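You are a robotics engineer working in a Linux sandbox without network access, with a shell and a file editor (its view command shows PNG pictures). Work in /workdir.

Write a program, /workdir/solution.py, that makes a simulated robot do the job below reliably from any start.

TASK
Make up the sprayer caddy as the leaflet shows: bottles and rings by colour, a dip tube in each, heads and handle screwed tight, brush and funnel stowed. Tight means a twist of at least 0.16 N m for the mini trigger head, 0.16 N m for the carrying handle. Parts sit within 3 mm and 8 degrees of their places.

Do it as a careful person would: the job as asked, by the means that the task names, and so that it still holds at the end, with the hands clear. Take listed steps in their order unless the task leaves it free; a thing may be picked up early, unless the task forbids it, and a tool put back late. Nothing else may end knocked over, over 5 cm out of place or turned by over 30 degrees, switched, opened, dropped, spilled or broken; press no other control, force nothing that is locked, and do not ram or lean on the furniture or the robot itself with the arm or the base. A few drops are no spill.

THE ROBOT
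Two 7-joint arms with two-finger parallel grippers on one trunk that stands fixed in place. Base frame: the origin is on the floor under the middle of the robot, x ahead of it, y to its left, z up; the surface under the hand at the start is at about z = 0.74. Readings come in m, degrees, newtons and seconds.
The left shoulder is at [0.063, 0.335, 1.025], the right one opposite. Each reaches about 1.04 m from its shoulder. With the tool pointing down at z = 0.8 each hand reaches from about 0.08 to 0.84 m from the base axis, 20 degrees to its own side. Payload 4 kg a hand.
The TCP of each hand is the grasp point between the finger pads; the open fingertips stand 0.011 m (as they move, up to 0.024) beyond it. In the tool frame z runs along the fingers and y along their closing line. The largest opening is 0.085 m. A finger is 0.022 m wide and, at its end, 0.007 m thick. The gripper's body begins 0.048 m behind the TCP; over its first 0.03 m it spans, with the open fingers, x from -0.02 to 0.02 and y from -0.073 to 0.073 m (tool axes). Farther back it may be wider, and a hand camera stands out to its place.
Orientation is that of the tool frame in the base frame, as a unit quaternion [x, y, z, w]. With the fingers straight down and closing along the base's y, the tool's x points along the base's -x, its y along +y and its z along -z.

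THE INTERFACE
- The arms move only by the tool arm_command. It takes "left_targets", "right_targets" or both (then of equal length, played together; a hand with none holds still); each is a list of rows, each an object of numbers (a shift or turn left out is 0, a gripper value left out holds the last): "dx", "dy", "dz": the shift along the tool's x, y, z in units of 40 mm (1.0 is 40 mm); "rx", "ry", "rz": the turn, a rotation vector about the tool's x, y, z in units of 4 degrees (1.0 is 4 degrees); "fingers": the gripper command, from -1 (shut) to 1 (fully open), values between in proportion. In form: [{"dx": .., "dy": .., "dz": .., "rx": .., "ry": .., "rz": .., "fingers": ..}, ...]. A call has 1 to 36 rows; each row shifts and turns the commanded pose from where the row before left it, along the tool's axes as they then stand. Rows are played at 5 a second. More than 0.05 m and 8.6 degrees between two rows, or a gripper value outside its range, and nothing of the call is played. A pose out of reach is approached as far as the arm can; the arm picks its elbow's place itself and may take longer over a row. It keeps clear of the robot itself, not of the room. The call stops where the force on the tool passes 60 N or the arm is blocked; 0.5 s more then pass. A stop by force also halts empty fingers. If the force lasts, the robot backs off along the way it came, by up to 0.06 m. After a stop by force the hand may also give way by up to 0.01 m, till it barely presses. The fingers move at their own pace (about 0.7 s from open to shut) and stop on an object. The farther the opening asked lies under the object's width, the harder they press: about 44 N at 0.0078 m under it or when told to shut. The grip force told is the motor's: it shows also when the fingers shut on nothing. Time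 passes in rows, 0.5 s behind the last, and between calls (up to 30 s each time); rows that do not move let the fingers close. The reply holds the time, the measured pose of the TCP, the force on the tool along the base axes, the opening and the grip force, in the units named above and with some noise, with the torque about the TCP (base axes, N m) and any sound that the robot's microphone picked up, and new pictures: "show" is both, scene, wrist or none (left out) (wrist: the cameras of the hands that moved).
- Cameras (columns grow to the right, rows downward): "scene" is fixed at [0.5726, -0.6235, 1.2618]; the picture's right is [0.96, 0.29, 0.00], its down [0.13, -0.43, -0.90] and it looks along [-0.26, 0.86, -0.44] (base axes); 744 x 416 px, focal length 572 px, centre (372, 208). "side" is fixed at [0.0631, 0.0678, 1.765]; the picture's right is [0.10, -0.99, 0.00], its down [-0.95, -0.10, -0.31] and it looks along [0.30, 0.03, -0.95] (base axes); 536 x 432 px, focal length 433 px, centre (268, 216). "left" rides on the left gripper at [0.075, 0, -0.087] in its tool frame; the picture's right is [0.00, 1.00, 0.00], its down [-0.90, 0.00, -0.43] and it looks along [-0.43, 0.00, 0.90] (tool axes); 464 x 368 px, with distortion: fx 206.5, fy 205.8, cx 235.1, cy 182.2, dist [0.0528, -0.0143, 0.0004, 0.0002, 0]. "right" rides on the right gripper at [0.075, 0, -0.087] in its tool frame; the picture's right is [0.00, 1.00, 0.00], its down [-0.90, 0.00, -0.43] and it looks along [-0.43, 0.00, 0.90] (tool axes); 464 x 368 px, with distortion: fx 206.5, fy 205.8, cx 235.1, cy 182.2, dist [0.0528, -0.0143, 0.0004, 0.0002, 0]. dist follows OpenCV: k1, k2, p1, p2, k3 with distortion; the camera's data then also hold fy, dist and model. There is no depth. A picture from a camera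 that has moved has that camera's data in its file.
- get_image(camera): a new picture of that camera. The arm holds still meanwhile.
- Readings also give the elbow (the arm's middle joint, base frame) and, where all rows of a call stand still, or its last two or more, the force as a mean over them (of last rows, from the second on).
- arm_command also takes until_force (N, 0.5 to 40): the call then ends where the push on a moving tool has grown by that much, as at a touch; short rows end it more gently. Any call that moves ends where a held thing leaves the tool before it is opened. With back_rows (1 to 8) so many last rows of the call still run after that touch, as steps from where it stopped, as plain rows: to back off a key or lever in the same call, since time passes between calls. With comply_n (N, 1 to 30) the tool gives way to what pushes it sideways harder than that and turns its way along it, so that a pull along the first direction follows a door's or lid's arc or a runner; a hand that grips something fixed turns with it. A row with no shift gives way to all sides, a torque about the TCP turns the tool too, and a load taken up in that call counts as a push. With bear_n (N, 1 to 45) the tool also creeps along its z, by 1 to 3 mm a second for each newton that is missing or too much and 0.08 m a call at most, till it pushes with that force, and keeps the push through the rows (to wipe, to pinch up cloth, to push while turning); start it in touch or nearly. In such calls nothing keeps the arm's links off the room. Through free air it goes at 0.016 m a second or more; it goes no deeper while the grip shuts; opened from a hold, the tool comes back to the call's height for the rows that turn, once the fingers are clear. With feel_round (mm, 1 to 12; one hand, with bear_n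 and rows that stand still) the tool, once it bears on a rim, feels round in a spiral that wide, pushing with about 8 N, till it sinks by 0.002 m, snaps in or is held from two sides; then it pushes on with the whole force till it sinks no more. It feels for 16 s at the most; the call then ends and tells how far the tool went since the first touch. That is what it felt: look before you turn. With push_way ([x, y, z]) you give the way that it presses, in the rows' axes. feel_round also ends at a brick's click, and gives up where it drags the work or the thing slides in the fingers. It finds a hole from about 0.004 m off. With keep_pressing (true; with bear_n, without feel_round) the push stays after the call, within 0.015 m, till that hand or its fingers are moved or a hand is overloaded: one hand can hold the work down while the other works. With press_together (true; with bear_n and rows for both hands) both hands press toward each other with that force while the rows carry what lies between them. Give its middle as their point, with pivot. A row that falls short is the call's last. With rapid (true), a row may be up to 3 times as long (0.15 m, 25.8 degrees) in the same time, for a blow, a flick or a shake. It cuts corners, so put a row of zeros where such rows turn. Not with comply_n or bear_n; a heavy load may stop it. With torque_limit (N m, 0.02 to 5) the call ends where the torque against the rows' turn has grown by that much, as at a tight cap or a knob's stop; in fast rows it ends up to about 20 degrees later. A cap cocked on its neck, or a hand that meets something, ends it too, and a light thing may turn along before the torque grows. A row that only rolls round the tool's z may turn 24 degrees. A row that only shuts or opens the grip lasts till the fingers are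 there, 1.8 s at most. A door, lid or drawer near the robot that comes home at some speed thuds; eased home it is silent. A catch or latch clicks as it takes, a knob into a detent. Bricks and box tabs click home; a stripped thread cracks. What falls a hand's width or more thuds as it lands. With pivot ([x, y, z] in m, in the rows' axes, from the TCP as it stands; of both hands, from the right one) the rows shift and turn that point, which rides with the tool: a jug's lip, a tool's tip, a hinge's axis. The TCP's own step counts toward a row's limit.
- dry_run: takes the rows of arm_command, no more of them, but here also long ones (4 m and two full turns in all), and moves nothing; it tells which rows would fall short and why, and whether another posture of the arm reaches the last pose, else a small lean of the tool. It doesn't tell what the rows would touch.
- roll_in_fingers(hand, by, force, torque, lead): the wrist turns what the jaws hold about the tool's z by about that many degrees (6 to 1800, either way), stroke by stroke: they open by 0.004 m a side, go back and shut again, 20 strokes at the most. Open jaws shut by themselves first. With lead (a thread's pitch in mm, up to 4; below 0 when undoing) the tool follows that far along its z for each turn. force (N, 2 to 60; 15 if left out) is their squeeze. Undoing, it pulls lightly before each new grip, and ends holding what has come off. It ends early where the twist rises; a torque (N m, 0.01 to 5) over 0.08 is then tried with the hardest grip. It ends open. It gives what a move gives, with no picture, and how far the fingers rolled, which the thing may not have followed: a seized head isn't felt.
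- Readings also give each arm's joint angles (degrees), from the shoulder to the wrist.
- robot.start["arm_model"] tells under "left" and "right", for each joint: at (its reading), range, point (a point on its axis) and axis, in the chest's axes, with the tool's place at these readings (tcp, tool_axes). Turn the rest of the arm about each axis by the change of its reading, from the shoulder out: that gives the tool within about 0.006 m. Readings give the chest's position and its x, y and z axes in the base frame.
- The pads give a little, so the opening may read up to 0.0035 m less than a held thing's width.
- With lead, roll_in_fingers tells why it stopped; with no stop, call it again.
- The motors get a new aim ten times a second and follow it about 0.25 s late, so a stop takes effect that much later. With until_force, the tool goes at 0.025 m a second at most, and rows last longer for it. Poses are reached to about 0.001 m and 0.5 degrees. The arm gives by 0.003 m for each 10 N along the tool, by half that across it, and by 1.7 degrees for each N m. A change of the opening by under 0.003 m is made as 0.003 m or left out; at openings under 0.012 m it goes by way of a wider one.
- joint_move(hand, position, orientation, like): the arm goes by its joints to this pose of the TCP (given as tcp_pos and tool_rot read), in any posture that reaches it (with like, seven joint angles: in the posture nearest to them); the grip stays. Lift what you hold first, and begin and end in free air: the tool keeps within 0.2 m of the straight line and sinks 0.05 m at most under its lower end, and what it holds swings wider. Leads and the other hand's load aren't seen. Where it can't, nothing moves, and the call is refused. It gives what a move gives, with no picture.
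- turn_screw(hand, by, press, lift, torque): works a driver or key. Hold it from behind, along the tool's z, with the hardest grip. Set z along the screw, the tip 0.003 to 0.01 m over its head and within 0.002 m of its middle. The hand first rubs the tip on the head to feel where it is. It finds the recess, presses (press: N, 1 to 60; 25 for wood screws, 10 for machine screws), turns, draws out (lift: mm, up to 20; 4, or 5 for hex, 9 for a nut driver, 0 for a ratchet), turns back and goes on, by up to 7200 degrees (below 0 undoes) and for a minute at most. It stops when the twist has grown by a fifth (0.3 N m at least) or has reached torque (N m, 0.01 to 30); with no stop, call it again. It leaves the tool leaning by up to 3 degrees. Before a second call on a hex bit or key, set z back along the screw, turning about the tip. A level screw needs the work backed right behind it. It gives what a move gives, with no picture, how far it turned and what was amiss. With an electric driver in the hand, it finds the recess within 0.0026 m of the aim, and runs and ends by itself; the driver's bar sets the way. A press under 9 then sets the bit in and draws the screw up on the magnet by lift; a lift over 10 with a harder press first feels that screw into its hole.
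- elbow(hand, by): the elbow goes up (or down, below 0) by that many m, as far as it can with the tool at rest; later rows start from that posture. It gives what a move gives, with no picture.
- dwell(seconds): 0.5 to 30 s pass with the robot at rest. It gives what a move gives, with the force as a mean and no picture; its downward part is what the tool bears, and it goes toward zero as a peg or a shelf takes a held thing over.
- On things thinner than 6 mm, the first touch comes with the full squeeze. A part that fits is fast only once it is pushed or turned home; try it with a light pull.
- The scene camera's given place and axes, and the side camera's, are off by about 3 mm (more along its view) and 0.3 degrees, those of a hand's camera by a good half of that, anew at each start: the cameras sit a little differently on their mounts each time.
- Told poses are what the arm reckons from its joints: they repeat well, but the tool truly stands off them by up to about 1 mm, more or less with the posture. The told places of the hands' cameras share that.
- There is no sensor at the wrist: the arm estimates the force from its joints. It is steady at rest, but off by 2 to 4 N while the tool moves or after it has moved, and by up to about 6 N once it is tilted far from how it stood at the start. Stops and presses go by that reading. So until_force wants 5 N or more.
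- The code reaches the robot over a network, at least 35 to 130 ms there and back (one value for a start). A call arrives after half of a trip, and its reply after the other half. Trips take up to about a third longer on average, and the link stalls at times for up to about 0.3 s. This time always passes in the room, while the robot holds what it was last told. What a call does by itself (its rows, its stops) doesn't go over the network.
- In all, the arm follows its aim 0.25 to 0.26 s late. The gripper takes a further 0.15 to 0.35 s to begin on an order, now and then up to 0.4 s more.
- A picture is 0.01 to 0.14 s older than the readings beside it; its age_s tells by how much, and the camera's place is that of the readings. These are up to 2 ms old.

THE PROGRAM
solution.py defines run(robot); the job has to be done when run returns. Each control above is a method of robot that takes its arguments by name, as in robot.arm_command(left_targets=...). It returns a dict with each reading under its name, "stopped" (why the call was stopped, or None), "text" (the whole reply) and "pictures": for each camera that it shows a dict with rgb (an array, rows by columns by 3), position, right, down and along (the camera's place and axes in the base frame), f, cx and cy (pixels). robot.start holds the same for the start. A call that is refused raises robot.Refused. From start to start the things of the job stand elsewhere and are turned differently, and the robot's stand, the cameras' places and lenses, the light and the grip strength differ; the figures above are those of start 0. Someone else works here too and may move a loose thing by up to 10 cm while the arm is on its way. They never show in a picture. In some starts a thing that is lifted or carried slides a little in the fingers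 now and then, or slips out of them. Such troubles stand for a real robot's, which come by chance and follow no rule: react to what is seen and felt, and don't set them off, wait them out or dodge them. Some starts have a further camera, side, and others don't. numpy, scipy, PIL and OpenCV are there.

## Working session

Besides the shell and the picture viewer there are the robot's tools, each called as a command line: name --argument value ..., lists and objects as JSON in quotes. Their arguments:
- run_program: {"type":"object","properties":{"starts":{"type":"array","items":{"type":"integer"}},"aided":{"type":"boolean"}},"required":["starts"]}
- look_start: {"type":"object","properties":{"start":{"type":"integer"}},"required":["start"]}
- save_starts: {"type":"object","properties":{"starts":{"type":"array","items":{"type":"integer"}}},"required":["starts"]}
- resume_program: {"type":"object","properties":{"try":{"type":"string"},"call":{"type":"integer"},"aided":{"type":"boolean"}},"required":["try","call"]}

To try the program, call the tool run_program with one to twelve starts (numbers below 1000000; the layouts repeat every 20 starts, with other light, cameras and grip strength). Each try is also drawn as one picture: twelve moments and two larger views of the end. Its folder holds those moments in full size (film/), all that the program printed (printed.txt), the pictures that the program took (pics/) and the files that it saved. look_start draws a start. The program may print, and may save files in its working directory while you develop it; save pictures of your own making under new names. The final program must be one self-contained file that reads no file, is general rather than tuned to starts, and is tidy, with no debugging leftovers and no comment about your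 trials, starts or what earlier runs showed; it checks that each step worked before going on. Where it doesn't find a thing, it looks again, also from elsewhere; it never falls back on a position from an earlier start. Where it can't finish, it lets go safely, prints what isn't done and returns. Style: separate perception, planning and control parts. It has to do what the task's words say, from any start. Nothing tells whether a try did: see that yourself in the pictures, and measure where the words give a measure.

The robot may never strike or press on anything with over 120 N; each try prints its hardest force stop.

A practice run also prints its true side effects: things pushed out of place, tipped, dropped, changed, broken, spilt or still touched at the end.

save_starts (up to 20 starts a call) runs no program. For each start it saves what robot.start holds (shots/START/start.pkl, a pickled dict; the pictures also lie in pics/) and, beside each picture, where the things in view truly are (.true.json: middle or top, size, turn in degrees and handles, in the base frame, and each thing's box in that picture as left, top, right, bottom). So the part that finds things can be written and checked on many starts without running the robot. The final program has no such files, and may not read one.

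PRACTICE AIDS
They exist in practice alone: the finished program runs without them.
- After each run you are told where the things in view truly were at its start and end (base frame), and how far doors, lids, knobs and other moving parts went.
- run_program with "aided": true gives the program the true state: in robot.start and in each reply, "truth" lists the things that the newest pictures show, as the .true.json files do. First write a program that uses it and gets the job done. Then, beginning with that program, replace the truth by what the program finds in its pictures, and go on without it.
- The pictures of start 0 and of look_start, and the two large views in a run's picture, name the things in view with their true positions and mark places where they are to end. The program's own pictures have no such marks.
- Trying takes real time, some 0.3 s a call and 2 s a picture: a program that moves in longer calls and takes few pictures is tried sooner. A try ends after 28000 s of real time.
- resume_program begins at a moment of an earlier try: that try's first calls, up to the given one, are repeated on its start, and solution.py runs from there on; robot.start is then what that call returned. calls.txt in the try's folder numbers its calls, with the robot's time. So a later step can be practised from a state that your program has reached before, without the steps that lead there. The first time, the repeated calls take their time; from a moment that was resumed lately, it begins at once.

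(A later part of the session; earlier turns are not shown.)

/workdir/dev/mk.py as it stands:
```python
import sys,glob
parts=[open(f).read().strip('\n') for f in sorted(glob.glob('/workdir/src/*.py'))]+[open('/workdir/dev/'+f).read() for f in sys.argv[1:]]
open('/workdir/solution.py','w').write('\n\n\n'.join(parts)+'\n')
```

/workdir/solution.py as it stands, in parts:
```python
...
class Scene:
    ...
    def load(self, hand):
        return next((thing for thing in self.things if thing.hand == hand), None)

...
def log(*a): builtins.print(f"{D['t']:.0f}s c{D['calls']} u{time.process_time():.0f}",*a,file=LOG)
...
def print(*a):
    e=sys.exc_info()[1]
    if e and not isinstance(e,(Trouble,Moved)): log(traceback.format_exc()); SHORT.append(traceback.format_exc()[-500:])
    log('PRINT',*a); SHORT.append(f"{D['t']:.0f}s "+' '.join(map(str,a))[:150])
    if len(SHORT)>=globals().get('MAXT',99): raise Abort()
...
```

```bash
cd /workdir && python3 dev/mk.py && for d in runs/039_*; do echo "== $d"; grep " tight \|TRU\|PRINT" $d/log.txt | cut -c1-220; done
```

```text
== runs/039_start41
503s c290 u71  tight head from 133 turned 745 spin -3
509s c296 u72 TRU green wound 745 seen spin -0.3 {'caddy': -66.0, 'bottle': 22.0, 'ring': -60.0, 'tube': 119.0}
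665s c377 u80  tight head from 133 turned 745 spin -3
671s c383 u82 TRU yellow wound 745 seen spin 0.8 {'caddy': -66.0, 'bottle': -158.0, 'ring': 22.0, 'tube': 134.0, 'head': -66.0}
675s c384 u82 PRINT Not done: bottle at the red pocket, bottle at the blue pocket, ring at the red pocket, ring at the blue pocket, tube at the red pocket, tube at the blue pocket, head at the red pocket, head at the blu
== runs/039_start44
104s c45 u44 PRINT Not where it was: head.
577s c324 u82  tight head from 133 turned 753 spin -10
736s c389 u84  tight head from 136 turned 761 spin -15
896s c454 u86  tight head from 138 turned 757 spin -9
902s c460 u87 TRU yellow wound 757 seen spin 10.2 {'caddy': 71.0, 'bottle': -112.0, 'ring': -85.0, 'tube': 75.0}
== runs/039_start48
158s c71 u47 PRINT Trouble: the left hand was held up on its way.
239s c126 u52 PRINT Trouble: the right hand did not get hold of the green ring.
581s c341 u76  tight head from 133 turned 721 spin 21
727s c404 u78  tight head from 107 turned 753 spin -37
871s c467 u80  tight head from 137 turned 753 spin -7
877s c473 u81 TRU green wound 753 seen spin -6.7 {'caddy': -149.0, 'bottle': 119.0, 'ring': -105.0, 'tube': 78.0}
998s c559 u87 PRINT Trouble: the head at the red pocket does not go in.
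1059s c612 u90 PRINT Trouble: the head at the red pocket does not go in.
== runs/039_start50
553s c301 u69  tight head from 133 turned 745 spin -3
559s c307 u71 TRU yellow wound 745 seen spin -0.8 {'caddy': -90.0, 'bottle': 177.0, 'ring': 6.0, 'tube': -157.0}
714s c382 u79  tight head from 133 turned 717 spin 26
861s c442 u81  tight head from 105 turned 741 spin -27
1007s c505 u83  tight head from 130 turned 752 spin -12
== runs/039_start51
512s c305 u68  tight head from 143 turned 741 spin 2
517s c311 u70 TRU yellow wound 741 seen spin 4.5 {'caddy': -89.0, 'bottle': -92.0, 'ring': -138.0, 'tube': 99.0, 'head': -87.0}
686s c395 u76  tight head from 133 turned 721 spin 23
833s c456 u78  tight head from 107 turned 749 spin -33
992s c529 u81  tight head from 134 turned 758 spin -13
== runs/039_start52
385s c224 u69 PRINT Not where it was: head.
564s c319 u79  tight head from 133 turned 747 spin -4
569s c325 u80 TRU blue wound 747 seen spin 0.5 {'caddy': -96.0, 'bottle': -9.0, 'ring': 125.0, 'tube': 73.0}
664s c391 u85 PRINT Trouble: the head at the red pocket does not go in.
753s c433 u87  tight head from 133 turned 717 spin 26
903s c494 u89  tight head from 105 turned 748 spin -33
1058s c561 u91  tight head from 134 turned 765 spin -21
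== runs/039_start53
218s c117 u50 PRINT Trouble: the green ring slipped out of the right hand.
575s c334 u74  tight head from 133 turned 749 spin -6
581s c340 u76 TRU green wound 749 seen spin -4.9 {'caddy': 92.0, 'bottle': -91.0, 'ring': -90.0, 'tube': -160.0}
737s c421 u83  tight head from 133 turned 741 spin 2
743s c427 u84 TRU red wound 741 seen spin 2.5 {'caddy': 92.0, 'bottle': 89.0, 'ring': -151.0, 'tube': 101.0, 'head': 95.0}
747s c428 u84 PRINT Not done: bottle at the yellow pocket, bottle at the blue pocket, ring at the yellow pocket, ring at the blue pocket, tube at the yellow pocket, tube at the blue pocket, head at the yellow pocket, hea
== runs/039_start54
537s c305 u69  tight head from 133 turned 721 spin 22
714s c377 u71  tight head from 217 turned 745 spin -28
859s c433 u73  tight head from 132 turned 725 spin 17
993s c483 u74  tight head from 109 turned 679 spin 39
== runs/039_start55
508s c296 u70  tight head from 133 turned 717 spin 26
646s c353 u72  tight head from 333 turned 724 spin -10
652s c359 u74 TRU yellow wound 724 seen spin -4.2 {'caddy': -90.0, 'bottle': 87.0, 'ring': -131.0, 'tube': 72.0}
818s c441 u82  tight head from 133 turned 738 spin 5
962s c503 u84  tight head from 128 turned 753 spin -15
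== runs/039_start56
271s c169 u53 PRINT Trouble: the ring at the blue pocket does not go in.
292s c189 u54 PRINT Trouble: the ring at the blue pocket does not go in.
608s c374 u73  tight head from 133 turned 717 spin 26
746s c429 u74  tight head from 105 turned 720 spin -6
751s c435 u76 TRU red wound 720 seen spin -0.9 {'caddy': -76.0, 'bottle': -79.0, 'ring': 42.0, 'tube': 112.0}
852s c511 u82 PRINT Trouble: the head at the blue pocket does not go in.
956s c569 u88  tight head from 133 turned 745 spin -2
962s c575 u89 TRU blue wound 745 seen spin 0.6 {'caddy': -77.0, 'bottle': 11.0, 'ring': -173.0, 'tube': 129.0}
967s c576 u89 PRINT Not done: bottle at the green pocket, bottle at the yellow pocket, ring at the green pocket, ring at the yellow pocket, tube at the green pocket, tube at the yellow pocket, head at the green pocket, h
== runs/039_start58
508s c300 u69  tight head from 133 turned 753 spin -10
652s c362 u71  tight head from 136 turned 749 spin -3
658s c368 u73 TRU green wound 749 seen spin -1.1 {'caddy': -87.0, 'bottle': 0.0, 'ring': 63.0, 'tube': 154.0}
814s c447 u79  tight head from 133 turned 746 spin -3
819s c453 u81 TRU yellow wound 746 seen spin 0.3 {'caddy': -87.0, 'bottle': -90.0, 'ring': 19.0, 'tube': 162.0}
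825s c454 u81 PRINT Not done: bottle at the red pocket, bottle at the blue pocket, ring at the red pocket, ring at the blue pocket, tube at the red pocket, tube at the blue pocket, head at the red pocket, head at the blu
== runs/039_start60
292s c163 u56 PRINT Trouble: the ring at the blue pocket does not go in.
300s c173 u57 PRINT Trouble: the blue ring has tipped in the fingers.
606s c352 u76  tight head from 133 turned 721 spin 23
747s c406 u78  tight head from 107 turned 717 spin -1
753s c412 u80 TRU red wound 717 seen spin 6.2 {'caddy': -97.0, 'bottle': -100.0, 'ring': 80.0, 'tube': 120.0, 'head': -91.0}
786s c428 u81 PRINT Trouble: the right hand did not get hold of the head.
942s c511 u90  tight head from 143 turned 717 spin 26
```

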